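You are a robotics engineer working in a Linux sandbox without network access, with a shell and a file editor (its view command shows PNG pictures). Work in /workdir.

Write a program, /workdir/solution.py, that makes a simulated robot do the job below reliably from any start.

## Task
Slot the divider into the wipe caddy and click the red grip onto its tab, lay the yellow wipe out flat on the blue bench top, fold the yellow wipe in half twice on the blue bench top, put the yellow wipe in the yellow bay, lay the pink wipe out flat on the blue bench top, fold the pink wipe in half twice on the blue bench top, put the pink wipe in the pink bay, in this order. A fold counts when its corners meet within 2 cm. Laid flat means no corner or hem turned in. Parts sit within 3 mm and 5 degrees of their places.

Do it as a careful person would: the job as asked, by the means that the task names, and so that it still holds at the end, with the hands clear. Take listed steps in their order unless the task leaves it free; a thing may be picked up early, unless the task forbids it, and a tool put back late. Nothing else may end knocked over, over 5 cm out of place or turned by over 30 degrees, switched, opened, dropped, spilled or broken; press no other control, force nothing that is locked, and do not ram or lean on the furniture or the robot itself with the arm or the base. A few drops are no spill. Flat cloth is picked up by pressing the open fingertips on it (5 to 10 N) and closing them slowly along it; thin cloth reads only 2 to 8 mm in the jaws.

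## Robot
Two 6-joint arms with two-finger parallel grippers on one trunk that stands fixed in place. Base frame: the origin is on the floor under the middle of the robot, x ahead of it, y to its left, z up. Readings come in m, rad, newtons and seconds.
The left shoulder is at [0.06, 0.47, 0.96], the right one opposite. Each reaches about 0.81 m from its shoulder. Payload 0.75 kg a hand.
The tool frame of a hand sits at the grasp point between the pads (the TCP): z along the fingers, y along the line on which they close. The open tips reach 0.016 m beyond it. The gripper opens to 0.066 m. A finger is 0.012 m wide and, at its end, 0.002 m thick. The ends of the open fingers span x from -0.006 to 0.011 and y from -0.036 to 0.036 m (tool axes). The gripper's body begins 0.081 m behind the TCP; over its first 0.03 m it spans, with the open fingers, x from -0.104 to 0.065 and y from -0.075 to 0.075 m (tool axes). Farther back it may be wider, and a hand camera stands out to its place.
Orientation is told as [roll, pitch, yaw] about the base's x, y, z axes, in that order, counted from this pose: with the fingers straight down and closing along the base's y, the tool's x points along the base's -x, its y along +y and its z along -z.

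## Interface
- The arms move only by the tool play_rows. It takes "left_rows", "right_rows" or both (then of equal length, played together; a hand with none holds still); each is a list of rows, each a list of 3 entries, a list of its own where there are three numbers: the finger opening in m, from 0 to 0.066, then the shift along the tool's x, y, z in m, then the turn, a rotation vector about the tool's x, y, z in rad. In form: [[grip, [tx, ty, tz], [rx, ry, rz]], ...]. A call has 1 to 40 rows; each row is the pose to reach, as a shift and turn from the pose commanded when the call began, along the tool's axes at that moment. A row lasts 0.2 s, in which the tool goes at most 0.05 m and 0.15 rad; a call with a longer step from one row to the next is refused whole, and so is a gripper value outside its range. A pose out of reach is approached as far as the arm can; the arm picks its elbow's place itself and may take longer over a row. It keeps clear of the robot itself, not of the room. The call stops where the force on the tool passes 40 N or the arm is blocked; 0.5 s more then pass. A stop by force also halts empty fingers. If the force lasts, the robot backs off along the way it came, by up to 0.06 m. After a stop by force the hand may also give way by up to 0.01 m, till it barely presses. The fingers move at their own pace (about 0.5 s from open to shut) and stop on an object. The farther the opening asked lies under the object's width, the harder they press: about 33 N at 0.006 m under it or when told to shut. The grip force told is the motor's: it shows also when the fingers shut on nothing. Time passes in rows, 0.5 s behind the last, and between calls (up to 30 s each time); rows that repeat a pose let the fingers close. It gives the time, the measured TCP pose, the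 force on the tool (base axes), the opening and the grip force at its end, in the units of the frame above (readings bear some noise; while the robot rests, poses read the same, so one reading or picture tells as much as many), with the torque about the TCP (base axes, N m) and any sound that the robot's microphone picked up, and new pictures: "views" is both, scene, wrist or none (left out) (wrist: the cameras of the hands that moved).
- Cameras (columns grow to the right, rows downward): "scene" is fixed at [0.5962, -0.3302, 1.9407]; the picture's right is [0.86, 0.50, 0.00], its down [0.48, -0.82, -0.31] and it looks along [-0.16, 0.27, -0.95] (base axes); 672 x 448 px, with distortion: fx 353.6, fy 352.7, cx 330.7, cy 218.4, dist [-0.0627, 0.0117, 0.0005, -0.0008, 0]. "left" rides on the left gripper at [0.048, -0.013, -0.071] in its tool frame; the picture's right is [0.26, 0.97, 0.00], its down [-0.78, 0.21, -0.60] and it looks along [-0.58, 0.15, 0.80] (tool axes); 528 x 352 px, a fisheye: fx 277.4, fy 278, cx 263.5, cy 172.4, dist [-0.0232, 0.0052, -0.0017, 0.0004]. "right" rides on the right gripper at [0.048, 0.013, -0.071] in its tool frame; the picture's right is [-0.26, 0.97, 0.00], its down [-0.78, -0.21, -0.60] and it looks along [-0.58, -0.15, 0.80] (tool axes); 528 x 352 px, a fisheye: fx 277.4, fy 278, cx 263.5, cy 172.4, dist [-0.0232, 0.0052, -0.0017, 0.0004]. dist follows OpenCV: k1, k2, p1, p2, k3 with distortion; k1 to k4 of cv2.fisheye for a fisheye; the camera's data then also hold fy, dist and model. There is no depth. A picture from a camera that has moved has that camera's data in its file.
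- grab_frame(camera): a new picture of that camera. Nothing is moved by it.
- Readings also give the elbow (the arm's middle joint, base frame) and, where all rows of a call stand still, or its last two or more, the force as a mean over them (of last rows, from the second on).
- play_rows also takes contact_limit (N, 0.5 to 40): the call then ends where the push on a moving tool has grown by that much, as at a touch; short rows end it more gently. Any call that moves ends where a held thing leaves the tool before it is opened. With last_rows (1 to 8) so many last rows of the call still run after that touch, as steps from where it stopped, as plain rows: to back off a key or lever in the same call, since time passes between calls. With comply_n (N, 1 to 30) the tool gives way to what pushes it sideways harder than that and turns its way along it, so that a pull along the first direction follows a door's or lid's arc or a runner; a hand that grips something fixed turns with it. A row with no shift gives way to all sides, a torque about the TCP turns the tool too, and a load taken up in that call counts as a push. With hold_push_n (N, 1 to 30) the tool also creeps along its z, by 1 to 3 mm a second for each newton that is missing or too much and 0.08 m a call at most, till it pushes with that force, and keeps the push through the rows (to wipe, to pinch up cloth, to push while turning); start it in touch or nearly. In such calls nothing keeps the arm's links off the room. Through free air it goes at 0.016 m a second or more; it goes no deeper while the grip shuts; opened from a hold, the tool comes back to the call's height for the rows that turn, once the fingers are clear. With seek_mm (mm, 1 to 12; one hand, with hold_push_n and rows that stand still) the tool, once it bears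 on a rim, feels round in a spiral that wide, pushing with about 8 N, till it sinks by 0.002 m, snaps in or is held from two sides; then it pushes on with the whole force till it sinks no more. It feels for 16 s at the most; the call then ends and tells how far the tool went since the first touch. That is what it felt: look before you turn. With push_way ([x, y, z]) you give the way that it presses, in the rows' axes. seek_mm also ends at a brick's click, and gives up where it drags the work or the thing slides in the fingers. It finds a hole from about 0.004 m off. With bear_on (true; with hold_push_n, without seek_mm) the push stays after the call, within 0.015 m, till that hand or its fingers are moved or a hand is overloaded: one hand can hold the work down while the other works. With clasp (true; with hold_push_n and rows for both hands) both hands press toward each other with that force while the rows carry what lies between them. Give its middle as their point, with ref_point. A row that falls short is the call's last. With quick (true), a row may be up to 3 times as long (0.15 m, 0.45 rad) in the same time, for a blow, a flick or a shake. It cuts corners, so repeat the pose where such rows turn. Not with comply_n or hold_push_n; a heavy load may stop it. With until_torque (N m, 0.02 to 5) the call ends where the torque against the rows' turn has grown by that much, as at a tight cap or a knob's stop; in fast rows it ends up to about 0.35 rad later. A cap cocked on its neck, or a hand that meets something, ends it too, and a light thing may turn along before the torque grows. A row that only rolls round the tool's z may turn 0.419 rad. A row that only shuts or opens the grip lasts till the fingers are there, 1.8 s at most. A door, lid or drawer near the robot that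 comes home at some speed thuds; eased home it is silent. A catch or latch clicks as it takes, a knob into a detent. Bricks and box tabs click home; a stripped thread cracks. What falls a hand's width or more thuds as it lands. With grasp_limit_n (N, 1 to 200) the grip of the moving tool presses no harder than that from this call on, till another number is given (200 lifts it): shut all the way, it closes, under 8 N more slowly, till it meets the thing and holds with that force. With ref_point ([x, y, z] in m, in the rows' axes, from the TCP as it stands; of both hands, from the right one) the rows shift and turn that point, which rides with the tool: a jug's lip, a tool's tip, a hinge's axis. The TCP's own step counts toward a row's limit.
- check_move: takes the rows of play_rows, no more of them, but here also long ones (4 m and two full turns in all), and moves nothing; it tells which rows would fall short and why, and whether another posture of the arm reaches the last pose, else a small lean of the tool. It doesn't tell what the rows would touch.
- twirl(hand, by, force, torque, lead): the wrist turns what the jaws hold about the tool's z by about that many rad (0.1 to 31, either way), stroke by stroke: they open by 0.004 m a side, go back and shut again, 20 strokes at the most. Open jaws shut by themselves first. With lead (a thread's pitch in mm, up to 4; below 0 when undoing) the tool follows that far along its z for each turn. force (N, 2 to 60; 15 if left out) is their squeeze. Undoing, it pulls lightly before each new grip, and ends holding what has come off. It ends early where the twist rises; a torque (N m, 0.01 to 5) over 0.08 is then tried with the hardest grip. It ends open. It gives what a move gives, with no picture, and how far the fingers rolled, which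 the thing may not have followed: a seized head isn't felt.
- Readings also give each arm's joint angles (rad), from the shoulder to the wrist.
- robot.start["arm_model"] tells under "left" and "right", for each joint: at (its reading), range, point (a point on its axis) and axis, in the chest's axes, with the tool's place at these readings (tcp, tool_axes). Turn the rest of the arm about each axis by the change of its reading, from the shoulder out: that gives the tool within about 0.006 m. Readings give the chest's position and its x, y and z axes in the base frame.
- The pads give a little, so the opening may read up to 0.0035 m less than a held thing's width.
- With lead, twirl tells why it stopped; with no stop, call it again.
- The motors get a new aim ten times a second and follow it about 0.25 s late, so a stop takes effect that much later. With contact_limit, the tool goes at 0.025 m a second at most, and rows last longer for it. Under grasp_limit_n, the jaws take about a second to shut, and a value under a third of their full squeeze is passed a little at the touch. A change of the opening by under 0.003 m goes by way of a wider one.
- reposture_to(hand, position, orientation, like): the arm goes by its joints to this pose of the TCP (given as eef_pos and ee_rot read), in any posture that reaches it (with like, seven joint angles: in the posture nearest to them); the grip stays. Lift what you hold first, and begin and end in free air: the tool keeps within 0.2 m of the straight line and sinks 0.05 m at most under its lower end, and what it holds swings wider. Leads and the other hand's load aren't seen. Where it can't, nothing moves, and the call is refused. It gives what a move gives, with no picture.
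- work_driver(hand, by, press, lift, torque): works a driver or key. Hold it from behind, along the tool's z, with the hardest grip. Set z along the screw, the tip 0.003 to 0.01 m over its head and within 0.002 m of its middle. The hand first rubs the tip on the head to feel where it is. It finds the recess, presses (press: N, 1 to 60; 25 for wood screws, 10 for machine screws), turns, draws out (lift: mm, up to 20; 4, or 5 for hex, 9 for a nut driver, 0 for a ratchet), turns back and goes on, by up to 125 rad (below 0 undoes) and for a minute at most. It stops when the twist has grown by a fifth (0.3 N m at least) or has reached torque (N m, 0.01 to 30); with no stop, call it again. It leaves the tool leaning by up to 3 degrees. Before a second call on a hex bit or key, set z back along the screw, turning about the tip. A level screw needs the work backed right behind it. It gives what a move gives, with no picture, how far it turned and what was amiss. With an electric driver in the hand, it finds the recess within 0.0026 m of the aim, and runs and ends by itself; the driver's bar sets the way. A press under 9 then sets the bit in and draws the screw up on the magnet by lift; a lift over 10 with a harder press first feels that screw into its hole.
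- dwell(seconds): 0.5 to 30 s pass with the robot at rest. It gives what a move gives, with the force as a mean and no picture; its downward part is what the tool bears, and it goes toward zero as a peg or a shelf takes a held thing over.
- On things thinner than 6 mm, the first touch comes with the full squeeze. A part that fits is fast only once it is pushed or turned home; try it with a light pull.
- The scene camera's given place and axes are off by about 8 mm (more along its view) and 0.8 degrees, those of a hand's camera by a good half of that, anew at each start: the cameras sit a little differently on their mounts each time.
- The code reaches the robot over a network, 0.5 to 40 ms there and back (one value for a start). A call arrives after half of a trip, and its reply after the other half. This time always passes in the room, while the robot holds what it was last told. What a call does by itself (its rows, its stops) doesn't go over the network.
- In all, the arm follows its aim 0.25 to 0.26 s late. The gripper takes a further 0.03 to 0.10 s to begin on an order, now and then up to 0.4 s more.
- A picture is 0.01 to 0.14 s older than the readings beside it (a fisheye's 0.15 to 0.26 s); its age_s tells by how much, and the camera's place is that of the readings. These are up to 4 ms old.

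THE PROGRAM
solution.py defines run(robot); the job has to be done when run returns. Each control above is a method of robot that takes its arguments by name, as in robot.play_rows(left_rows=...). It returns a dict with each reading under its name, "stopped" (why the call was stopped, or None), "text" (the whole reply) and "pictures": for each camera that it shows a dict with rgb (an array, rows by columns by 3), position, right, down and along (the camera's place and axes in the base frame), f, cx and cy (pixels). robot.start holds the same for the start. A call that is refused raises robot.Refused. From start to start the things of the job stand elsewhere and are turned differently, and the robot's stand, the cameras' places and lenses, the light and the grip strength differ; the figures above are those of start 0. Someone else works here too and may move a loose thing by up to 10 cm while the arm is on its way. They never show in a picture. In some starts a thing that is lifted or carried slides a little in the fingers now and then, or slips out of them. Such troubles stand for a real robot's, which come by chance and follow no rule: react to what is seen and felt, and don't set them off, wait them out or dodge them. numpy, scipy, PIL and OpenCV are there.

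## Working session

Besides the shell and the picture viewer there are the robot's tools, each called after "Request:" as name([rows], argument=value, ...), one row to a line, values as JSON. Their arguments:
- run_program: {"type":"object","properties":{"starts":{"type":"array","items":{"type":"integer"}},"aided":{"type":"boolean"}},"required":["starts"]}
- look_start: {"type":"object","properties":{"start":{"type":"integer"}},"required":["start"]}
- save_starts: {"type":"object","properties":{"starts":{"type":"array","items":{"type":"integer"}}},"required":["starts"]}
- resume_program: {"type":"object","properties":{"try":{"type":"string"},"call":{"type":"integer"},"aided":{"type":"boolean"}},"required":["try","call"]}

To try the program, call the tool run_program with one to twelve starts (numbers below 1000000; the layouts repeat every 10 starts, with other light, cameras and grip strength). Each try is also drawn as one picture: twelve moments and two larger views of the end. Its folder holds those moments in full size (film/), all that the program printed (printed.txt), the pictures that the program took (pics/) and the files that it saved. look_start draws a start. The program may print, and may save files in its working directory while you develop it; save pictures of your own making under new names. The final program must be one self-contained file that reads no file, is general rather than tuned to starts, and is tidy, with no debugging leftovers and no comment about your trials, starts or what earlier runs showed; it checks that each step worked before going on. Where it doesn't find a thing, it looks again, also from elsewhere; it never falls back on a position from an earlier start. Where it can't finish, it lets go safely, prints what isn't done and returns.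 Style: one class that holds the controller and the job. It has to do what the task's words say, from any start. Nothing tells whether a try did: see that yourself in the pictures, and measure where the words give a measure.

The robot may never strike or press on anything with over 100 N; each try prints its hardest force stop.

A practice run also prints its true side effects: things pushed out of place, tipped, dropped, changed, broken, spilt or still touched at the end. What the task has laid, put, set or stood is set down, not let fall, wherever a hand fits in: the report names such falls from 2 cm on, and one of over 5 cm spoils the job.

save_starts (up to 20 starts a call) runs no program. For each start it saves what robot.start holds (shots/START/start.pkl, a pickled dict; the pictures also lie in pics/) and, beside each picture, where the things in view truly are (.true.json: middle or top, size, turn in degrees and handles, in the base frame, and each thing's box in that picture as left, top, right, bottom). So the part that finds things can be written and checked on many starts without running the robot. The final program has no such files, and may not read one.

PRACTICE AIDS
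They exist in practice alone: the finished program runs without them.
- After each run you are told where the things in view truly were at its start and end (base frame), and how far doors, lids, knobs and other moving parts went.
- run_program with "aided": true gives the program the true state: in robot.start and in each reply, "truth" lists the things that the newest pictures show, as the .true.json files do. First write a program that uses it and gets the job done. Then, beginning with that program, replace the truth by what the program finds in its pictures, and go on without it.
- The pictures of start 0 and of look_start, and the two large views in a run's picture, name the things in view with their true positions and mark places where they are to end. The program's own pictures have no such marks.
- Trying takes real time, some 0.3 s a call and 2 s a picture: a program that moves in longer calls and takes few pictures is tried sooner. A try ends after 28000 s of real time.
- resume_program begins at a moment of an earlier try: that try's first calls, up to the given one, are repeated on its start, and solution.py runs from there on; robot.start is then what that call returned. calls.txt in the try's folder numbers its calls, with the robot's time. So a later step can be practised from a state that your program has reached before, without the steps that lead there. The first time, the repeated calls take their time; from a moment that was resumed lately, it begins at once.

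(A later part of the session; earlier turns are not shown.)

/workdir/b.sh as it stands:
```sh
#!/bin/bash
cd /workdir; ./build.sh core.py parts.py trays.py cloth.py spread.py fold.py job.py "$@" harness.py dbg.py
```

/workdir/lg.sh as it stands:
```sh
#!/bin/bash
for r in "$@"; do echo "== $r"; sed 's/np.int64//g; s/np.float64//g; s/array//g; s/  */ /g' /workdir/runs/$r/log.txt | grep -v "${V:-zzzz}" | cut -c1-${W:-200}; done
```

```bash
cd /workdir; cat dev/spread.py dev/shape.py dev/expn.py
```

```text
    # ------------------------------------------------------------ spreading a wipe

    def grab(self, inset, away=None):
        """Pinches the wipe where it reaches farthest from a point, or from its middle. Gives the hand that has it."""
        mask = self.wipe_mask(self.survey(), BENCH_Z + 0.008)
        if mask is None:
            raise RuntimeError("the %s wipe was not found" % self.colour)
        points = map_points(np.argwhere(mask), BENCH_Z + 0.002)
        room = cv2.distanceTransform(np.uint8(mask), cv2.DIST_L2, 5)[mask] * CELL
        away = points.mean(0) if away is None else at(away, points[0, 2])
        points = points[np.argsort(-np.linalg.norm(points - away, axis=1) - 4 * np.minimum(room, inset))]
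        rims = [outline(outline_of(pose, size), 0.005)[0] for pose, size, _ in self.boxes()[1:]]
        rims = KDTree(np.vstack(rims + [placed(self.caddy, np.outer(np.linspace(-0.1, 0.1, 41), [0, 1, 0]))])[:, :2])
        for hand in HANDS:
            spots = points[(points[:, 1] > self.wall) | (hand == "right")]
            while len(spots):
                for skew in (0.0, 0.4, -0.4, 0.8, -0.8):
                    bearing = self.bearing(hand, spots[0])
                    yaw = bearing + wrap(heading(spots[0] - away) + skew - bearing, np.pi)
                    fingers = spots[0] + np.outer([-0.028, 0, 0.028], way(yaw + np.pi / 2))
                    pose = rims.query(fingers[:, :2])[0].min() > 0.019 and self.stance(hand, spots[0], yaw, True)
                    if pose:
                        log('grab', hand, (1000 * spots[0]).round(), skew, np.arccos(-pose[1][2, 2]).round(2), nearest(self, spots[0]))  # dev
                        self.hover({hand: pose}, 0.08)
                        self.look(hand)  # dev
                        self.pinch({hand: pose}, 0.05)
                        return hand
                spots = spots[np.linalg.norm(spots - spots[0], axis=1) > 0.006]
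        raise RuntimeError("the %s wipe is out of reach" % self.colour)

    def catch_poses(self, corners):
        """For each hand the best pose to pinch its corner, with the heading of the finger that moves; or None.

        A corner is given by its point and the heading in which it points."""
        poses, outs = {hand: self.target(hand) for hand in HANDS}, {}
        for hand, (corner, out) in corners.items():
            options = []
            for skew, side in product(np.linspace(-0.9, 0.9, 13), (-1, 1)):
                yaw = out + skew + side * np.pi / 2
                border = corner + 0.014 * (np.sqrt(0.5) / np.cos(np.pi / 4 - abs(skew)) * way(out + skew) - way(out))
                pose = self.pinch_pose(hand, border, out + skew, yaw, HEM)
                if pose is not None:
                    room = min(self.clearance({**poses, hand: (pose[0] + lift * UP, pose[1])}) for lift in (0, 0.05))
                    cost = abs(wrap(yaw - self.bearing(hand, corner))) + 6 * abs(skew) + 80 * max(0.04 - room, 0)
                    options += [(cost, pose, out + skew)] * int(room > 0.005)
            if not options:
                return None
            _, poses[hand], outs[hand] = min(options, key=lambda option: option[0])
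        return {hand: poses[hand] for hand in corners}, outs

    def sight_tip(self, hand, corner, out):
        """Where a hand's camera sees the tip that is expected at a point and points toward out."""
        view = self.look(hand)
        points = map_points(np.argwhere(to_map(view, getattr(view, self.colour), BENCH_Z + WIPE_THICKNESS)))
        points = points[np.linalg.norm(points - at(corner, BENCH_Z), axis=1) < 0.03]
        ahead = (points - corner) @ way(out)
        if len(points) < 15 or ahead.max() > 0.026:
            raise RuntimeError("the wipe's corner is not where it was")
        seen = points[ahead > ahead.max() - 0.003].mean(0) + 0.002 * way(out)
        log('catch', hand, 'scene->wrist', (1000 * (seen - corner)[:2]).round(0), 'out %.2f' % out, 'truth', nearest(self, seen))  # dev
        return seen, out

    def catch(self, corners):
        """Pinches a corner with each of the hands. Gives the headings of the fingers that moved."""
        def plan(corners):
            found = self.catch_poses(corners)
            if found is None:
                raise RuntimeError("the wipe's corner is out of reach")
            return found

        self.hover(plan(corners)[0])
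        poses, outs = plan({hand: self.sight_tip(hand, *corner) for hand, corner in corners.items()})
        self.pinch(poses, HEM[0] + HEM[1], outs)
        return outs

    def catch_tip(self, hand, held):
        """Pinches the tip of the wipe's outline that lies farthest from the held points."""
        def distance(tip):
            return min(np.linalg.norm((tip.point - point)[:2]) for point in held)

        mask = self.wipe_mask(self.look("scene"))
        tips = [] if mask is None else [tip for tip in tips_of(mask) if distance(tip) > 0.1]
        for tip in sorted(tips, key=lambda tip: 0.03 * abs(tip.angle - np.pi / 2) - distance(tip)):
            if self.catch_poses({hand: (tip.point, tip.out)}):
                return self.catch({hand: (tip.point, tip.out)})
        raise RuntimeError("no corner of the wipe shows")

    def hang_length(self):
        """Lifts the wipe with the left hand. Gives how far it hangs down, as the right hand's camera sees it."""
        top = at(self.site + [0.05, 0.14, 0], BENCH_Z + 0.47)
        self.carry({"left": [np.r_[at(self.tip("left"), BENCH_Z + 0.15), self.yaw("left")],
                             np.r_[at((self.tip("left") + top) / 2, top[2] - 0.07), self.yaw("left")],
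                             np.r_[top, self.bearing("left", top)]]}, speed=0.2)
        self.check_hold("left")
        axes = attitude(self.bearing("right", top), 1.1)
        self.swing({"right": (top - 0.26 * UP + axes @ [0.05, 0, -0.24], axes)}, grips={"right": OPEN}, hold=2)
        view = self.look("right")
        self.park(["right"])
        found = blobs(getattr(view, self.colour), 1500)
        if not found:
            raise RuntimeError("the wipe does not hang from the hand")
        seen = rays(view, np.argwhere(found[0])[:, ::-1])
        ahead = unit((top - view.place) * [1, 1, 0])
        lowest = view.place[2] + np.percentile(seen[:, 2] / (seen @ ahead), 0.05) * ((top - view.place) @ ahead)
        log('length %.3f' % (top[2] - lowest), rel(self, 'left', truth(self)))  # dev
        return np.clip(top[2] - lowest, 0.15, 1.42 * WIPE)

    def trail_by_one(self, length, drop):
        """Draws what hangs from the left hand out across the bench, so that its lowest corner trails."""
        route = [np.r_[self.site + [0.09, along - 0.11, length + rise], -np.pi / 2]
                 for along, rise in ((-0.02, 0.04), (0, 0.015), (0.12, -0.03), (0.09 + drop, -drop))]
        self.carry({"left": route[:1]}, lean=0.6, hold=3)
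        self.carry({"left": route[1:]}, lean=0.6, speed=0.12)
        self.check_hold("left")

    def pair_marks(self, middle, span):
        """The fingertips and yaws of the two hands when they stand side by side."""
        return {hand: np.r_[middle + [0, SIDE[hand] * span / 2, 0], self.yaw(hand)] for hand in HANDS}

    def stretch(self, span, outs=None):
        """Lifts the wipe with both hands, turns it across the bench and pulls from a span until it is taut. Gives the span.

        With outs, the headings in which two corners of one edge point, the hands turn so that neither is twisted."""
        tips = {hand: self.tip(hand) for hand in HANDS}
        line, centre = tips["left"] - tips["right"], (tips["left"] + tips["right"]) / 2
        top, spin = self.site + [0.13, 0, 0.32], wrap(np.pi / 2 - heading(line))
        routes = {}
        for hand, side in SIDE.items():
            bearing = self.bearing(hand, top)
            first = wrap(self.yaw(hand) - bearing)
            if outs:
                out = outs[hand] + spin
                last = np.clip(first + spin + wrap(side * np.pi * (0.75 if np.cos(out) < 0 else -0.25) - out), -2.2, 2.2)
            else:
                last = -bearing
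            routes[hand] = [np.r_[at(centre + t * (top - centre), centre[2] + np.sqrt(t) * (top - centre)[2])
                                  + side * span / 2 * way(heading(line) + t * spin), bearing + first + t * (last - first)]
                            for t in np.linspace(0, 1, 7)[1:]]
        self.carry(routes, lean=0.2)
        while True:
            span += 0.012
            self.carry({hand: [mark] for hand, mark in self.pair_marks(top, span).items()}, lean=0.2)
            self.check_hold(*HANDS)
            left, right = (position + TIP * axes[:, 2] for position, axes in map(self.pose, HANDS))
            reached = np.linalg.norm(left - right)
            if reached < span - 0.011 or span > 1.45 * WIPE:
                log('span %.3f reached %.4f' % (span, reached), [self.opening(h) for h in HANDS], 'yaws', [round(self.yaw(h), 2) for h in HANDS], (1000 * (truth(self, 'scene') - top)).round().astype(int).tolist())  # dev
                return reached

    def trail_by_both(self, span, longest, shortest, rest):
        """Lays out what hangs between the hands by drawing it toward the robot; they end at the height rest."""
        start = shortest + 0.05 + 2 * (longest - shortest)
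        while any(self.stance(hand, mark[:3], mark[3]) is None
                  for hand, mark in self.pair_marks(self.site + [0.035 + start, 0, longest + 0.03], span).items()):
            start -= 0.01
            if start < 0.2:
                raise RuntimeError("the hands cannot reach")
        run = [(start + 0.01, longest + 0.03), (start, longest), (min(shortest - 0.01, start - 0.04), shortest - 0.025),
               (0.04, max(rest, 0.045)), (0.008, max(rest, 0.03)), (0.0, rest)]
        marks = [self.pair_marks(self.site + [0.018 + out, 0, height], span) for out, height in run]
        self.carry({hand: [marks[0][hand]] for hand in HANDS}, hold=4)
        log('lay from %.2f' % start, (1000 * (truth(self, 'scene') - (self.tip('left') + self.tip('right')) / 2)).round().astype(int).tolist())  # dev
        self.carry({hand: [mark[hand] for mark in marks[1:]] for hand in HANDS}, speed=0.11, hold=1)
        self.check_hold(*HANDS)

    def find_edge(self, inset):
        """From any heap, gets the two ends of one of the wipe's edges into the hands. Gives their span.

        The lowest point of a hanging wipe is a corner. Held by two opposite corners, it lies down as a triangle."""
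        away = None
        for attempt in range(TRIES):
            if self.grab(inset, away) == "right":
                self.release("right")
                continue
            length = self.hang_length()
            if length > 0.3 - 0.03 * attempt:
                break
            self.trail_by_one(length, length - 0.04)
            away = self.tip("left")
            self.release("left")
        else:
            raise RuntimeError("the wipe does not hang out")
        self.trail_by_one(length, min(length - 0.07, 0.22))
        self.catch_tip("right", [self.tip("left")])
        span = self.stretch(max(length - 0.08, 0.19))
        for _ in range(2):
            self.trail_by_both(span - 0.012, 0.26, 0.19, 0.06)
            held = [self.tip(hand) for hand in HANDS]
            self.set_grip({"left": 0.035}, rows=2)
            self.shift("left", 0.06 * UP)
            self.park(["left"])
            span = self.stretch(0.21, {"right": -np.pi / 2, **self.catch_tip("left", held)})
            if span < 0.3:
                break
        return span

    def sound_edges(self, quad):
        """The hems in a wipe's outline, each as a corner for either hand. Those that hung free when it was laid come first."""
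        edges = sorted(edges_of(quad.mask), key=lambda edge: edge.flaw - 0.02 * np.cos(edge.facing)) if quad else []
        log('edges', [(round(wrap(e.facing), 1), round(e.flaw, 3)) for e in edges])  # dev
        return [{hand: (tip.point, tip.out) for hand, tip in zip(("right", "left"), edge.ends[::1 if np.cos(edge.facing) > 0.3 else -1])}
                for edge in edges]

    def take_edge(self, quad):
        """Takes the two corners of the soundest hem that the hands can reach. Gives their span, or None if there is none."""
        edges = self.sound_edges(quad)
        if edges and not self.catch_poses(edges[0]) and edges[0]["right"][0][0] > self.site[0] + 0.8 * WIPE:
            middle = quad.corners.mean(0)[1]
            self.slide({hand: [self.stance(hand, np.array([NEAREST + x, middle + 0.095 * SIDE[hand], BENCH_Z + 0.001]), 0.0)
                               for x in (0.075, 0.015)] for hand in HANDS}, 0.0)
            edges = self.sound_edges(self.wipe_shape())
        for corners in filter(self.catch_poses, edges):
            span = np.linalg.norm(corners["left"][0] - corners["right"][0])
            return self.stretch(min(span - 0.04, 0.23), self.catch(corners))
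        return None

    def lies_flat(self, quad):
        """Whether the wipe is a full square, with no corner or hem turned in, where both hands can fold it."""
        return quad is not None and np.abs(quad.sides - WIPE).max() < 0.015 and quad.gaps.max() < 0.0105 \
            and quad.bends.max() < 0.007 and np.abs(quad.corners[[0, 3], 0] - self.site[0] - 0.015).max() < 0.035 \
            and abs(quad.corners[:, 1].mean() - self.site[1]) < 0.03

    def lay_out(self, quad):
        """Hangs the wipe from the two ends of one edge and lays it out on the bench."""
        self.relaid += 1
        span = self.take_edge(quad) if self.relaid % 4 else None
        log('RELAY' if span else 'SCRATCH')  # dev
        self.trail_by_both((span or self.find_edge(0.015 + 0.005 * ((self.relaid - 1) % 3))) - 0.005, 0.29, 0.275, 0.005)
        self.let_go({hand: SIDE[hand] * 0.75 * np.pi for hand in HANDS}, 0.02, 0.018)


# ---------------------------------------------------------------- the shape of a wipe

def border_of(mask):
    """Evenly spaced points, counter-clockwise, round the largest part of a map mask."""
    cells = max(cv2.findContours(np.uint8(mask), cv2.RETR_EXTERNAL, cv2.CHAIN_APPROX_NONE)[0], key=len)[:, 0, ::-1]
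    points = ndimage.gaussian_filter1d(map_points(np.vstack([cells, cells[:1]])), 1.0, axis=0, mode="wrap")
    run = np.r_[0, np.cumsum(np.linalg.norm(np.diff(points, axis=0), axis=1))]
    points = between(points, np.interp(np.arange(0, run[-1], CELL), run, np.arange(len(run))))
    return points if np.cross(points, np.roll(points, -1, 0))[:, 2].sum() > 0 else points[::-1]


def tips_of(mask, arm=14):
    """The pointed places of an outline, counter-clockwise: each with its point, way out and angle."""
    border = border_of(mask)
    back, ahead = (np.roll(border, side * arm, 0) - np.roll(border, side * 3, 0) for side in (1, -1))
    angles = np.arctan2(np.cross(ahead, back)[:, 2], np.sum(ahead * back, 1)) % (2 * np.pi)
    chords = np.linalg.norm(np.roll(border, arm, 0) - np.roll(border, -arm, 0), axis=1) + (angles > np.pi)
    return [SimpleNamespace(point=border[k], index=k, angle=angles[k], out=heading(-unit(back[k]) - unit(ahead[k])))
            for k in np.flatnonzero((chords == ndimage.minimum_filter1d(chords, arm + 1, mode="wrap")) & (angles < 2.5))]


def edges_of(mask):
    """The stretches of an outline that may be a whole hem: the tips at their ends, the way they face, and their flaw."""
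    border, tips, edges = border_of(mask), [tip for tip in tips_of(mask) if 0.9 < tip.angle < 2.05], []
    for first, second in zip(tips, tips[1:] + tips[:1]):
        chord = second.point - first.point
        length = np.linalg.norm(chord)
        if 0.72 * WIPE < length < 1.08 * WIPE:
            hem = np.roll(border, -first.index, 0)[:(second.index - first.index) % len(border)]
            stray = np.abs(np.cross(hem - first.point, chord)[:, 2]).max() / length
            flaw = 0.5 * abs(length - WIPE) + 0.5 * stray + 0.04 * (abs(first.angle - np.pi / 2) + abs(second.angle - np.pi / 2))
            edges += [SimpleNamespace(ends=(first, second), facing=heading(chord) - np.pi / 2, flaw=flaw)] * int(flaw < 0.08)
    return edges


def quad_of(mask):
    """The four-sided figure that fits an outline best, or None.

    Its corners run counter-clockwise from the near right one. gaps tells how far the outline
    stays from each corner, and bends how far it strays from the side that begins there."""
    border = border_of(mask)
    middle, length, width, yaw = box_of(border)
    corners = rectangle(middle, length, width, yaw)
    corners = np.roll(corners, -np.argmin(corners[:, 0] + corners[:, 1]), 0)
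    for _ in range(3):
        sides = np.roll(corners, -1, 0) - corners
        lengths = np.linalg.norm(sides, axis=1)
        along = np.einsum("nkc,kc->nk", border[:, None] - corners, sides) / lengths
        off = np.abs(np.cross(border[:, None] - corners, sides)[..., 2]) / lengths
        owned = (np.argmin(off, 1)[:, None] == np.arange(4)) & (along > 0.028) & (along < lengths - 0.028)
        if owned.sum(0).min() < 15:
            return None
        lines = [cv2.fitLine(np.float32(border[own, :2]), cv2.DIST_L1, 0, 1e-4, 1e-3)[:, 0] for own in owned.T]
        lines = np.array([[dy, -dx, dx * y - dy * x] for dx, dy, x, y in lines], float)
        meets = np.cross(np.roll(lines, 1, 0), lines)
        if np.abs(meets[:, 2]).min() < 0.5:
            return None
        corners = np.c_[meets[:, :2] / meets[:, 2:], border[:4, 2]]
    return SimpleNamespace(mask=mask, corners=corners, sides=np.linalg.norm(np.roll(corners, -1, 0) - corners, axis=1),
                           gaps=np.linalg.norm(border[:, None] - corners, axis=2).min(0), bends=np.where(owned, off, 0).max(0),
                           outs=[heading(unit(corners[k] - corners[k - 1]) + unit(corners[k] - corners[k - 3])) for k in range(4)])


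def measures(quad, depth, width):
    """Whether a four-sided figure is the rectangle of this depth and width, with nothing standing out of it."""
    return quad is not None and np.abs(quad.sides - [depth, width] * 2).max() < 0.025 and quad.bends.max() < 0.02


def side_facing(quad, toward):
    """The middle of that side of a figure which faces most nearly toward a heading, and its own heading."""
    sides = [((a + b) / 2, heading(b - a) - np.pi / 2) for a, b in zip(quad.corners, np.roll(quad.corners, -1, 0))]
    return max(sides, key=lambda side: np.cos(side[1] - toward))

def tell(job, name, cam='right'):
    C = truth(job, cam); t = SPY.truth[job.colour + ' wipe']
    log(name, (1000 * (C - [*C[np.argmin(C[:, 2]), :2], BENCH_Z])).round().astype(int).tolist(), pairs(C), 'top', round(1000 * (t['top_z'] - BENCH_Z)))


def iron(self, hand, point, ahead, run=((0.002, 0.04), (0.002, 0.028), (0.012, 0.007)), push=5.0, width=OPEN, first=True):
    poses = [self.stance(hand, at(point, BENCH_Z + z) + s * way(ahead), ahead + np.pi * (np.cos(ahead - self.bearing(hand, point)) < 0), True) for s, z in run]
    if first: self.hover({hand: poses[0]}, 0.02, width)
    else: self.glide({hand: [(poses[0][0] + 0.01 * UP, poses[0][1])]}, grips={hand: width})
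    self.glide({hand: poses[:2]}, speed=0.08)
    self.glide({hand: poses[2:]}, speed=0.04, pushes={hand: push}, hold=2)
    log('ironed', (1000 * (self.pose(hand)[0] - poses[-1][0])).round(1))
    self.shift(hand, 0.05 * UP, speed=0.1, hold=2)
    tell(self, 'iron', hand)


def grasp2(self, strip, styles=((0.025, 0.012, 0.006), (0.03, 0.008, 0.0045), (0.045, -0.008, 0.0)), lean=0.0, depth=0.014):
    near = {"right": 0, "left": 3}
    across = unit(strip.corners[3] - strip.corners[0])
    ahead = np.cross(across, UP)
    back, out = heading(-ahead), heading(-ahead - across)
    def right_at(corner):
        pose = self.stance('right', at(corner, BENCH_Z) - depth * way(out), out + np.pi, True, lean)
        return pose[0] - FINGER_MIDDLE * pose[1][:, 0], pose[1]
    def left_at(corner, style):
        return self.pinch_pose('left', corner - 0.02 * across, back, back - np.pi / 2, style, 0.45)
    self.hover({'right': right_at(strip.corners[0]), 'left': left_at(strip.corners[3], styles[0])}, 0.035)
    pose = right_at(self.sight_corner('right', strip.corners[0], -ahead, -across))
    self.pinch({"right": pose}, SQUEEZE_WIDTH, push=SQUEEZE_PUSH)
    log('held', rel(self, 'right', truth(self, 'right')))
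    corner = strip.corners[3]
    for style in styles:
        corner = self.sight_corner('left', corner, -ahead, across)
        left = left_at(corner, style)
        try:
            self.pinch({"left": left}, style[0] + style[1], {"left": back})
            break
        except RuntimeError as e:
            log('MISS', e)
            self.move('left', left[0] + 0.035 * UP, left[1], grip=OPEN, hold=3)
    self.keep = dict(across=across, left=left, right=pose)
    checkpoint(self, 'held')


def carry2(self, table=SECOND_FOLD, end_lean=0.0, opening=0.03):
    across, left = self.keep['across'], self.keep['left']
    ahead = np.cross(across, UP)
    back, out = heading(-ahead), heading(-ahead - across)
    starts = {hand: at(self.tip(hand), BENCH_Z) + (self.tip("right") - self.tip(hand)) @ ahead * ahead for hand in HANDS}
    length = 0.215
    for short, lead, z, share in table:
        self.lead({hand: [starts[hand] + (length - short + lead * (hand == "left")) * ahead + z * UP] for hand in HANDS},
                  {"left": left[1], "right": attitude(out + np.pi - share * np.pi / 2, -share * end_lean)}, speed=0.08, hold=2)
        if short == length:
            length = (self.sight_corner("left", starts["left"] + length * ahead, ahead, across) - starts["left"]) @ ahead
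    log('at', self.opening('right'), rel(self, 'right', truth(self, 'right')))
    self.set_grip(dict.fromkeys(HANDS, opening), rows=3, hold=2)
    self.rise(*HANDS, by=0.02 * ahead)
    self.facing = back
    for hand in HANDS: self.anchor(hand); self.look(hand)
    tell(self, 'folded')


def finish2(job, pats=True):
    q = job.wipe_shape()
    a, b = q.corners[0], q.corners[3]; ahead = heading(b - a) - np.pi / 2
    iron(job, 'right', a + 0.05 * unit(b - a), ahead)
    return q


def stereo(job, centre, hand='right'):
    yaw = job.bearing(hand, centre)
    for k, (a, b) in enumerate(((0, -0.025), (0.0, 0.0), (0.0, 0.025), (-0.02, 0.0))):
        pose = job.stance(hand, at(centre, BENCH_Z + 0.085) + rot_z(yaw) @ [-0.02 + a, b, 0], yaw)
        if k == 0: job.hover({hand: pose}, 0.0)
        else: job.move(hand, *pose, hold=3)
        job.look(hand)


def brush(job, c, out, hand='right'):
    poses = [job.stance(hand, at(c, BENCH_Z + z) - s * way(out), out + np.pi * (np.cos(out - job.bearing(hand, c)) < -0.3)) for s, z in ((0.06, 0.05), (0.03, 0.022), (0.014, 0.006))]
    job.hover({hand: poses[0]}, 0.01, 0.0)
    job.glide({hand: poses[:2]}, speed=0.08)
    job.glide({hand: poses[2:]}, pushes={hand: 6.0}, speed=0.05, hold=2)
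    job.shift(hand, 0.04 * UP, speed=0.1, hold=2); tell(job, 'brushed')


def stow2(self, pack, colour, style=SPINE, push=7.0, rim=((0.15, 0.16), (0.10, 0.145), (0.05, 0.11), (0.0, 0.07), (-0.04, 0.04), (-0.06, 0.015))):
    fold, out = side_facing(pack, np.pi)
    route = [placed(self.caddy, [BAY_X[colour], y, BENCH_Z + z]) for y, z in rim]
    pose = self.pinch_pose("right", fold, out, out + np.pi / 2, style)
    self.hover({"right": pose})
    self.pinch({"right": pose}, style[0] + style[1], {"right": out}, push)
    tell(self, 'pinched')
    self.lead({"right": [at(self.tip("right") - 0.03 * way(out), BENCH_Z + 0.17)]}, {"right": pose[1]}, speed=0.1, hold=2)
    tell(self, 'hang')
    self.lead({"right": route[:1]}, {"right": attitude(self.caddy[2])}, speed=0.12, hold=2)
    self.lead({"right": route[1:]}, {"right": attitude(self.caddy[2])}, speed=0.08, hold=1)
    tell(self, 'in bay')
    self.let_go({"right": self.caddy[2] - np.pi / 2}, 0.02, 0.004)
    self.anchor('right'); tell(self, 'let go')
```

```bash
cd /workdir; cat dev/parts.py dev/trays.py dev/harness.py dev/dbg.py
```

```text
    # ------------------------------------------------------------ the divider and its grip

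    def sight_part(self, boxes, pose, seat, spread):
        """The x, y and heading of a standing part, fitted in the right hand's picture; or None."""
        def pose_of(x):
            return placed(pose, [x[0], x[1], seat]), rot_z(pose[2] + x[2])

        self.anchor("right")
        view = self.look("right")
        x, share = fit_part(view, boxes, pose_of, np.array(spread), part_colours(view, boxes))
        log('sight_part', (1000 * x).round(1), 'share %.2f' % share, 'truth err', part_error(np.r_[pose_of(x)[0][:2], pose[2] + x[2]], boxes))  # dev
        return np.r_[pose_of(x)[0][:2], pose[2] + x[2]] if share > 0.35 else None

    def over(self, point, yaw, level):
        """The right hand's pose with the fingertips at a point, turned by yaw or half a turn more."""
        bearing = self.bearing("right", point)
        pose = self.stance("right", point, bearing + wrap(yaw - bearing, np.pi), level)
        if pose is None:
            raise RuntimeError("the right hand cannot reach")
        return pose

    def take_part(self, boxes, pose, seat, height):
        """Looks at a part from two sides, grips it and lifts it. Gives its pose in the tool's axes, or None."""
        top = seat + boxes[-1, 0, 2] + boxes[-1, 1, 2] / 2
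        self.swing({"right": self.over(at(pose, top + 0.085), pose[2] + np.pi / 2, False)}, grips={"right": OPEN})
        first = self.sight_part(boxes, pose, seat, [0.02, 0.02, 0.2])
        if first is None:
            return None
        self.swing({"right": self.over(at(first, top + 0.02), first[2], True)})
        pose = self.sight_part(boxes, first, seat, [0.0007, 0.005, 0.05])
        if pose is None or np.linalg.norm((pose - first)[:2]) > 0.005:
            self.shift("right", 0.06 * UP)
            return None
        position, axes = self.over(at(pose, seat + height), pose[2], True)
        position, width = position - FINGER_MIDDLE * axes[:, 0], boxes[0, 1, 1]
        self.glide({"right": [(position + 0.03 * UP, axes), (position, axes)]}, grips={"right": width + 0.02}, speed=0.06)
        self.set_grip({"right": 0.0}, rows=3, hold=1)
        position, axes = self.pose("right")
        along = axes.T @ way(pose[2]) * np.sign(axes[:, 1] @ way(pose[2] + np.pi / 2)) * [1, 0, 1]
        held = (at(pose, seat) - position) @ axes * [1, 0, 1], np.column_stack([along, [0, 1, 0], np.cross(along, [0, 1, 0])])
        if self.grips_part(boxes):
            self.shift("right", (CADDY_RIM + 0.02 - seat) * UP, speed=0.08)
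        log('taken', self.opening('right'))  # dev
        if self.grips_part(boxes):
            return held
        self.release_part(boxes)
        return None

    def grips_part(self, boxes):
        return -0.0033 < self.opening("right") - boxes[0, 1, 1] < 0.002

    def release_part(self, boxes):
        self.set_grip({"right": boxes[0, 1, 1] + 0.022})
        self.shift("right", 0.07 * UP)

    def bring(self, held, seat, height):
        """Takes a held part to a height over its seat in the caddy. Gives the tool's pose for the seat."""
        for _ in range(3):
            poses = [rot_z(self.caddy[2] + side * np.pi / 2) @ held[1].T for side in (1, -1)]
            poses = [(placed(self.caddy, seat) - axes @ held[0], axes) for axes in poses]
            poses = [pose for pose in poses if self.reaches("right", *pose, 0.006)]
            if not poses:
                raise RuntimeError("the caddy is out of reach")
            position, axes = poses[0]
            self.move("right", at(self.target("right")[0], max(self.target("right")[0][2], position[2] + height)))
            self.swing({"right": (position + height * UP, axes)})
            self.anchor("right")
            seen = self.fit_caddy(self.look("right"), self.caddy)
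            if seen is not None and apart(seen, self.caddy) < 0.007:
                break
            self.survey()
        return position, axes

    def work_in(self, pose, start, end, along, across):
        """Lowers what the right hand holds between two heights over its seat, rubbing it to and fro.

        Gives whether it has come down."""
        position, axes = pose
        self.move("right", position + start * UP, axes, speed=0.05)
        angles = np.arange(int(round((start - end) / 0.004)) * 4 + 1) * np.pi / 2
        sway = np.column_stack([across * np.sin(0.6 * angles), along * np.sin(angles), np.linspace(start, end, len(angles))])
        self.glide({"right": [(position + rot_z(self.caddy[2]) @ step, axes) for step in [*sway, end * UP]]}, speed=0.04, hold=1)
        log('worked', (self.pose("right")[0][2] - position[2] - end).round(4))  # dev
        return self.pose("right")[0][2] < position[2] + end + 0.004

    def press_home(self, pose, force):
        """Presses what the right hand holds onto its seat. Gives how far above it the hand stays."""
        self.move("right", *pose, speed=0.04)
        self.play({"right": [self.goal["right"]] * 3}, pushes={"right": force * np.arange(1, 4) / 3}, hold=1)
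        height = self.pose("right")[0][2] - pose[0][2]
        self.play({"right": [self.goal["right"]]})
        log('home', height)  # dev
        return height

    def slot_divider(self):
        """Takes the divider from its rest and works it down into the caddy's slots."""
        for _ in range(TRIES):
            pose = find_divider(self.survey(), self.bench, self.caddy)
            held = None if pose is None else self.take_part(DIVIDER, pose, REST_SEAT, 0.034)
            if held is not None:
                break
        else:
            raise RuntimeError("the divider could not be picked up")
        for attempt in range(TRIES):
            pose = self.bring(held, CADDY_FLOOR * UP, 0.06)
            show(self, DIVIDER, 'above')  # dev
            if not self.grips_part(DIVIDER):
                raise RuntimeError("the divider has slipped out of the fingers")
            if self.work_in(pose, 0.042, 0.022, 0.003 + 0.001 * attempt, 0.0015 * attempt) and self.press_home(pose, 6) < 0.009:
                position, axes = self.pose("right")
                self.tab = (position + axes @ held[0] - at(self.caddy, 0)) @ rot_z(self.caddy[2])
                self.release_part(DIVIDER)
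                return
        raise RuntimeError("the divider does not go into its slots")

    def click_grip(self):
        """Takes the red grip and presses it onto the divider's tab until it snaps."""
        for attempt in range(2 * TRIES):
            pose = find_grip(self.survey(), self.bench)
            held = None if pose is None else self.take_part(GRIP, pose, BENCH_Z, 0.006)
            for retry in range(0 if held is None else TRIES):
                pose = self.bring(held, at(self.tab, GRIP_SEAT), 0.035)
                show(self, GRIP, 'above')  # dev
                if not self.grips_part(GRIP):
                    break
                self.snapped = False
                if self.work_in(pose, 0.018, 0.006, 0.0015 + 0.001 * retry, 0.001 + 0.001 * retry):
                    self.press_home(pose, 12 + 6 * retry)
                if self.snapped:
                    self.release_part(GRIP)
                    return
            if self.grips_part(GRIP):
                break
        raise RuntimeError("the red grip has not clicked onto the tab")

    # ------------------------------------------------------------ making room on the bench

    def intrusion(self, poses, margin):
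        """How deep trays at these poses reach into the place for the wipe, widened by a margin."""
        points = tray_rims(poses)
        return np.minimum(np.minimum(self.site[0] + WIPE + margin - points[..., 0], points[..., 1] - self.wall),
                          self.site[1] + WIPE / 2 + margin - points[..., 1]).max(-1)

    def tray_grasps(self, shade, cloth):
        """The ways to take a tray by its rim, the best first: the hand, and its pose in the tray's own frame."""
        options, near_cloth = [], grown(cloth, 15)
        for hand, side, along, flip, lean in product(HANDS, range(4), np.linspace(-0.07, 0.07, 5), (0, np.pi), np.linspace(-0.75, 0.75, 7)):
            tip = rot_z(side * np.pi / 2) @ [along, TRAY_SIZE[1 - side % 2] / 2 - 0.002, BENCH_Z + 0.012]
            axes = attitude(side * np.pi / 2 + flip, lean)
            grasp = hand, tip - TIP * axes[:, 2], axes
            if map_at(near_cloth, placed(self.trays[shade], tip)) == 0 and self.tray_poses(shade, grasp, [self.trays[shade]]):
                options.append((abs(lean) + 3 * abs(along), grasp))
        return [grasp for _, grasp in sorted(options, key=lambda option: option[0])]

    def tray_poses(self, shade, grasp, path):
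        """The poses of a hand that leads a tray through a list of poses, or None where it cannot."""
        hand, position, axes = grasp
        poses = [(placed(pose, position), rot_z(pose[2]) @ axes) for pose in path]
        if all(self.reaches(hand, *pose) for pose in poses[::-1]) and all(self.clearance({hand: pose}, shade) > 0.01 for pose in poses) \
                and np.all(np.abs(np.diff([self.joints(hand, *pose)[5] for pose in poses])) < 1.0):
            return poses
        return None

    def tray_way(self, shade, goals):
        """The way to the first of some poses to which a tray can be slid: a hand, its poses and the goal; or None."""
        view, start = self.look("scene"), self.trays[shade]
        cloth = to_map(view, view.yellow | view.pink, TRAY_RIM)
        blocked = ~map_polygon(outline_of(self.bench + [OVERHANG / 2, 0, 0], np.add(BENCH_SIZE, [OVERHANG, 0])))
        for pose, size, _ in self.boxes(shade)[1:]:
            blocked |= map_polygon(outline_of(pose, np.add(size, 0.016)))
        for wipe in blobs(cloth, 800):
            if not (wipe & map_polygon(outline_of(start, TRAY_SIZE))).any():
                blocked |= wipe

        def touches(poses):
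            return np.sum(map_at(blocked, tray_rims(poses)) > 0.5, -1)

        grasps, steps = self.tray_grasps(shade, cloth), np.linspace(0, 1, 13)[:, None]
        goals = goals[touches(goals) <= touches(start)][:3000]
        while len(goals):
            paths = [start + np.minimum(steps * [1, 1, haste], 1) * (goals[0] - start) for haste in (1, 2, 4)]
            for path, grasp in product([path for path in paths if touches(path).max() <= touches(start)], grasps):
                poses = self.tray_poses(shade, grasp, path)
                if poses:
                    return grasp[0], poses, goals[0]
            goals = goals[np.abs(goals - goals[0]).max(1) > 0.015]
        return None

    def slide_tray(self, shade, goals):
        """Slides a tray by its rim to the first of some poses to which the way is free."""
        plan = self.tray_way(shade, goals)
        if plan is None:
            return
        hand, poses, goal = plan
        log('tray', shade, self.trays[shade], goal, hand, np.arccos(-poses[0][1][2, 2]).round(2))  # dev
        self.hover({hand: poses[0]}, 0.05)
        self.look(hand)  # dev
        self.move(hand, *poses[0], grip=0.04, speed=0.06)
        self.set_grip({hand: 0.0}, rows=2, hold=1)
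        log('rim', self.opening(hand), (1000 * (self.pose(hand)[0] - poses[0][0])).round(1)); self.look(hand)  # dev
        if self.holds(hand):
            self.glide({hand: poses[1:]}, speed=0.08, hold=1)
            self.trays[shade] = goal
        log('rim', self.opening(hand), (1000 * (self.pose(hand)[0] - poses[-1][0])).round(1)); self.look(hand)  # dev
        self.set_grip({hand: 0.03}, rows=2)
        self.move(hand, *self.leaning(hand, self.tip(hand) + 0.08 * UP, self.target(hand)[1]))
        self.see_trays()

    def see_trays(self):
        """Notes where the trays stand, keeping count of how they have been turned."""
        for shade, pose in find_trays(self.survey(), self.bench, self.caddy).items():
            last = self.trays.get(shade, pose)[2]
            self.trays[shade] = np.r_[pose[:2], last + wrap(pose[2] - last, np.pi)]
        log('trays', self.trays, {k: (v['centre'], v['yaw']) for k, v in SPY.truth.items() if 'tray' in k})  # dev

    def make_room(self):
        """Chooses the place for the wipe, beside the caddy, and slides aside any tray that stands in it."""
        self.see_trays()
        self.wall = outline_of(self.caddy, CADDY_SIZE)[:, 1].max()
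        near = max(outline_of(self.bench, BENCH_SIZE)[:, 0].min() + 0.025, 0.28)
        self.site = np.array([near, self.wall + WIPE / 2 + 0.06, BENCH_Z])
        for shade in list(self.trays) * 3:
            pose = self.trays[shade]
            if self.intrusion(pose, 0.03) > 0:
                self.homes.setdefault(shade, pose)
                square = wrap(self.bench[2] - pose[2], np.pi / 2)
                moves = np.array(list(product(np.arange(-0.1, 0.4, 0.005), np.arange(-0.05, 0.35, 0.01),
                                              (0.0, square, square - np.pi / 2, square + np.pi / 2))))
                reach, intrusion = tray_rims(pose + moves)[..., 0], self.intrusion(pose + moves, 0.05)
                beyond = reach.max(-1) - self.bench[0] - BENCH_SIZE[0] / 2
                # Where no single slide makes room, the first one turns the tray's narrow way toward the robot.
                cost = 30 * np.maximum(intrusion, 0) + 5 * np.maximum(beyond, 0) + np.linalg.norm(moves * [1, 1, 0.1], axis=1) \
                    + 100 * np.ptp(reach, axis=-1) * (intrusion > 0.02)
                self.slide_tray(shade, pose + moves[np.argsort(cost)])

    def put_trays_back(self):
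        """Slides the trays back to where they stood, in as many legs as it takes."""
        shares = np.array(sorted(product(np.linspace(1, 0, 5), repeat=2), key=lambda share: -sum(share))[:-1])[:, [0, 0, 1]]
        for shade, home in reversed(self.homes.items()):
            self.see_trays()
            for _ in range(TRIES):
                if apart(self.trays[shade], home) > 0.025:
                    self.slide_tray(shade, self.trays[shade] + shares * (home - self.trays[shade]))
            if apart(self.trays[shade], home) > 0.045:
                raise RuntimeError("the %s tray is not back in its place" % shade)


# ================================================================ development harness
import os, pickle, time, json
np.set_printoptions(precision=4, suppress=True, linewidth=220)


class Spy:
    def __init__(self, robot):
        self._r, self.start, self.Refused, self.n, self.truth, self.t = robot, robot.start, robot.Refused, 0, {}, 0
        self.f = open('log.txt', 'w'); self.job = None; self.t0 = time.time()
        self.note(robot.start)

    def note(self, reply):
        for t in reply.get('truth') or []:
            self.truth[t['name']] = t
        self.t = reply.get('time', self.t)

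    def __getattr__(self, name):
        def call(**kw):
            try:
                reply = getattr(self._r, name)(**kw)
            except self.Refused as e:
                log('REFUSED', name, e); raise
            self.n += 1
            self.note(reply)
            open('texts.txt', 'a').write('## %d %s\n%s\n' % (self.n, name, reply['text']))
            if reply.get('stopped'):
                log('STOP', reply['stopped'])
            extra = [l for l in reply['text'].split('\n') if not l.startswith(('time', 'left_', 'right_', 'left joints', 'right joints', 'chest', 'taken', 'stopped', 'stops so'))]
            if extra: log('TEXT', extra)
            return reply
        return call


def log(*a):
    print('[%d %.0fs %.0fr]' % (SPY.n, SPY.t, time.time() - SPY.t0), *a, file=SPY.f, flush=True)


def mark_of(reply):
    return ','.join('%.4f' % v for v in [*reply['left_eef_pos'], *reply['right_eef_pos'], reply['time']])


def checkpoint(job, name):
    state = {k: v for k, v in job.__dict__.items() if k not in ('robot', 'reply') and not callable(v)}
    pickle.dump((SPY.n, state), open('ck_%d.pkl' % SPY.n, 'wb'))
    open('/workdir/cks.txt', 'a').write('%s/ck_%d.pkl %s\n' % (os.getcwd(), SPY.n, mark_of(job.reply)))
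    log('CHECKPOINT', name)


def keep(name, thing):
    os.makedirs('dbg', exist_ok=True)
    pickle.dump(thing, open('dbg/%03d_%s.pkl' % (SPY.n, name), 'wb'))


def start_job(robot, cls):
    global SPY
    SPY = Spy(robot)
    if 'arm_model' in robot.start and robot.start['time'] < 0.01:
        job = cls(SPY)
    else:
        job = cls.__new__(cls)
        words = open('/workdir/resume.txt').read().split()
        mine = np.array(mark_of(robot.start).split(','), float)
        known = [l.split() for l in open('/workdir/cks.txt')]
        known = [(np.abs((np.array(m.split(','), float) - mine) * ([1] * 6 + [0.01])).max(), p) for p, m in known]
        if known and min(known)[0] < 0.002: words = [min(known)[1]]
        log('resumed', words, min(known, default=None))
        n, state = pickle.load(open(words[0], 'rb'))
        job.__dict__.update(state); job.robot, job.reply = SPY, robot.start; SPY.n = n
        job.__dict__.setdefault('trays', {}); job.__dict__.setdefault('snapped', False)
        if len(words) > 1:
            SPY.n = int(words[1])
            for h in HANDS:
                job.goal[h], job.lag[h], job.push[h] = job.read_joints(h) + job.offset[h], SAG.copy(), 0.0
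                job.grip[h] = job.opening(h) if job.opening(h) > 0.009 else 0.0
                job.anchor(h)
    look = job.look
    def logged_look(camera):
        view = look(camera)
        keep(camera, dict(lens=view.lens, place=view.place, axes=view.axes, truth=dict(SPY.truth), caddy=job.caddy, bench=job.bench,
                          pose={h: job.pose(h) for h in HANDS}, opening={h: job.opening(h) for h in HANDS}))
        return view
    job.look = logged_look
    play = job.play
    def logged_play(paths, *a, **k):
        r = play(paths, *a, **k)
        with open('plays.pkl', 'ab') as f:
            for h in paths:
                pickle.dump((SPY.n, h, job.read_joints(h), job.goal[h] - job.offset[h] - job.lag[h], job.goal[h] - job.offset[h], job.reply[h + '_wrist_force'], job.reply[h + '_moment'], k.get('hold', 0), r), f)
        return r
    job.play = logged_play
    return job


def truth(job, camera=None):
    if camera: job.look(camera)
    return np.array(SPY.truth[job.colour + ' wipe']['own_corners'])


def rel(job, h, C):
    return (1000 * (C - job.tip(h))).round(0).astype(int).tolist()


def nearest(job, p):
    C = truth(job); k = np.argmin(np.linalg.norm((C - p)[:, :2], axis=1))
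    return int(k), (1000 * (C[k] - at(p, BENCH_Z))).round(0).astype(int).tolist()


def pairs(C):
    d = C[:, None] - C
    return 'xy %.0f 3d %.0f' % (1000 * np.linalg.norm(d[..., :2], axis=2).max(), 1000 * np.linalg.norm(d, axis=2).max())


def report(job, q):
    C = truth(job); t = SPY.truth[job.colour + ' wipe']; mm = lambda v: (1000 * np.array(v)).round(0).astype(int).tolist()
    log('STATE', job.colour, mm(C - [0, 0, BENCH_Z]), 'open', t['lies_open'], 'top', mm(t['top_z'] - BENCH_Z), 'sides', mm(np.linalg.norm(C - np.roll(C, 1, 0), axis=1)), pairs(C))
    log('QUAD', None if q is None else (mm(q.corners[:, :2]), 'sides', mm(q.sides), 'gaps', mm(q.gaps), 'bends', mm(q.bends)))
    if SPY.t > SPY.start['time'] + 0.5: checkpoint(job, 'shape')


def part_truth(boxes):
    return SPY.truth['red grip' if boxes is GRIP else 'divider']


def part_error(pose, boxes):
    t = part_truth(boxes)
    return (1000 * (at(pose, 0) - at(t['centre'], 0)) @ rot_z(pose[2]))[:2].round(1), np.degrees(wrap(pose[2] - np.radians(t['yaw']), np.pi)).round(1)


def show(job, boxes, name):
    job.look('right'); t = part_truth(boxes)
    p, R = job.pose('right')
    log(name, t['centre'], t['yaw'], t['tilt'], t['foot_top_z'], 'tool err', (1000 * (p - job.target('right')[0])).round(1), job.opening('right'))


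P = dict(depth=0.014, ridge=14.0, side=False, aside=0.03, arc=(((0.135, 0.10), (0.085, 0.068)), ((0.044, 0.04), (0.012, 0.02))), off=((0.02, 0.008), (0.025, 0.07)))


def begin(job):
    if job.caddy is None:
        for h in HANDS: job.anchor(h)
        log('steady', job.calibrate()); checkpoint(job, 'calibrated')


def run(robot):
    job = start_job(robot, WipeJob)
    for k in ('homes', 'inward'): job.__dict__.setdefault(k, {})
    start = int(os.getcwd().split('start')[-1].split('_')[0])
    try:
        exec(open('/workdir/cmd.txt').read(), {**globals(), 'job': job, 'start': start})
    except Exception:
        import traceback; log(traceback.format_exc())
```

```bash
cd /workdir; echo "/workdir/runs/091_start2/ck_250.pkl 268" > resume.txt; ls runs/091_start2/*.pkl; cat cmd.txt; ./b.sh expn.py
```

```text
runs/091_start2/ck_250.pkl
runs/091_start2/plays.pkl
q = job.wipe_shape(); stereo(job, q.corners.mean(0))
stow2(job, q, 'pink', (0.026, 0.007, 0.0085), 10.0); q = job.wipe_shape()
fold, out = side_facing(q, -np.pi / 2)
iron(job, 'right', fold + 0.004 * UP, out + np.pi)
```

Request:
resume_program(try="091_start2", call=268, aided=true)

```text
start 2: the program ran to its end; ended at 537 s after 37 calls; force stops 0; side effects: wp pink tub was pushed out of place; picture: runs/094_start2/film.png
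truly, at the start (base frame, m): divider middle [0.445, -0.375, 0.779], turned -23.0 degrees; red grip middle [0.424, -0.472, 0.751], turned 1.0 degrees; yellow wipe middle [0.394, 0.458, 0.766], its own corners [[0.377, 0.579, 0.747], [0.38, 0.465, 0.745], [0.498, 0.38, 0.771], [0.34, 0.498, 0.751]], 19% lying open; blue bench top top [0.56, 0.1, 0.74], turned -90.0 degrees; yellow bay top [0.405, -0.2, 0.744], turned -90.0 degrees; pink wipe middle [0.617, 0.46, 0.758], its own corners [[0.64, 0.537, 0.741], [0.575, 0.464, 0.741], [0.584, 0.322, 0.744], [0.732, 0.508, 0.741]], 32% lying open; pink bay top [0.605, -0.2, 0.744], turned -90.0 degrees; white wash tray middle [0.399, 0.481, 0.752], turned -102.0 degrees; black wash tray middle [0.465, 0.099, 0.752], turned -10.0 degrees; wipe caddy middle [0.505, -0.2, 0.76], turned -90.0 degrees
truly, at the end (base frame, m): divider middle [0.506, -0.2, 0.777], turned 90.0 degrees; red grip middle [0.506, -0.2, 0.807], turned 91.0 degrees; yellow wipe middle [0.59, -0.182, 0.754], its own corners [[0.622, -0.096, 0.794], [0.606, -0.103, 0.8], [0.69, -0.158, 0.749], [0.59, -0.127, 0.745]], 27% lying open; blue bench top top [0.56, 0.1, 0.74], turned -90.0 degrees; yellow bay top [0.405, -0.2, 0.744], turned -90.0 degrees; pink wipe middle [0.617, 0.46, 0.758], its own corners [[0.64, 0.537, 0.741], [0.575, 0.464, 0.741], [0.584, 0.322, 0.744], [0.732, 0.508, 0.741]], 32% lying open; pink bay top [0.605, -0.2, 0.744], turned -90.0 degrees; wipe caddy middle [0.505, -0.2, 0.76], turned -90.0 degrees; divider rest middle [0.444, -0.375, 0.752], turned -22.0 degrees; white wash tray middle [0.4, 0.481, 0.752], turned -102.0 degrees; black wash tray middle [0.722, 0.114, 0.752], turned -91.0 degrees
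```

```bash
cd /workdir; ls -d runs/09*; V='CHECK\|trays' W=220 ./lg.sh $(ls runs | tail -1)
```

```text
runs/090_start2
runs/091_start2
runs/092_start2
runs/093_start2
runs/094_start2
== 094_start2
[0 478s 0r] resumed ['/workdir/runs/091_start2/ck_250.pkl', '268'] ((0.4883), '/workdir/runs/084_start1/ck_238.pkl')
[272 484s 11r] STATE yellow [[594, -52, 2], [592, -40, 10], [588, -46, 13], [591, -54, 1]] open 0.27 top 14 sides [4, 15, 8, 15] xy 14 3d 17
[272 484s 11r] QUAD ([[457, -95], [598, -53], [554, 92], [416, 48]], 'sides', [147, 151, 144, 149], 'gaps', [3, 4, 9, 3], 'bends', [1, 2, 1, 1])
[284 503s 44r] down {'right': ([-1.8, -2.1, 1.5], (0.26))}
[287 507s 69r] pinched [0.0019]
[288 507s 70r] pinched [[3, 3, 2], [1, 14, 12], [-14, 2, 13], [0, 0, 1]] xy 19 3d 20 top 30
[290 510s 86r] hang [[-6, -21, 4], [0, 0, 2], [-1, -52, 53], [-49, -46, 15]] xy 67 3d 73 top 176
[293 517s 133r] in bay [[30, 37, 54], [13, 29, 62], [97, -29, 8], [0, 0, 5]] xy 102 3d 115 top 62
[297 522s 152r] let go [[32, 33, 53], [15, 27, 60], [98, -32, 8], [0, 0, 5]] xy 103 3d 114 top 60
[299 526s 158r] STATE yellow [[622, -95, 53], [605, -101, 60], [688, -160, 8], [590, -128, 5]] open 0.27 top 60 sides [66, 19, 114, 103] xy 103 3d 114
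[299 526s 158r] QUAD ([[533, -267], [684, -277], [653, -104], [520, -109]], 'sides', [151, 175, 134, 159], 'gaps', [12, 36, 17, 8], 'bends', [5, 29, 29, 2])
[303 536s 177r] ironed [ 1.3 0.1 -1.1]
[305 537s 185r] iron [[32, 31, 54], [16, 24, 60], [100, -31, 9], [0, 0, 5]] xy 105 3d 113 top 60
```

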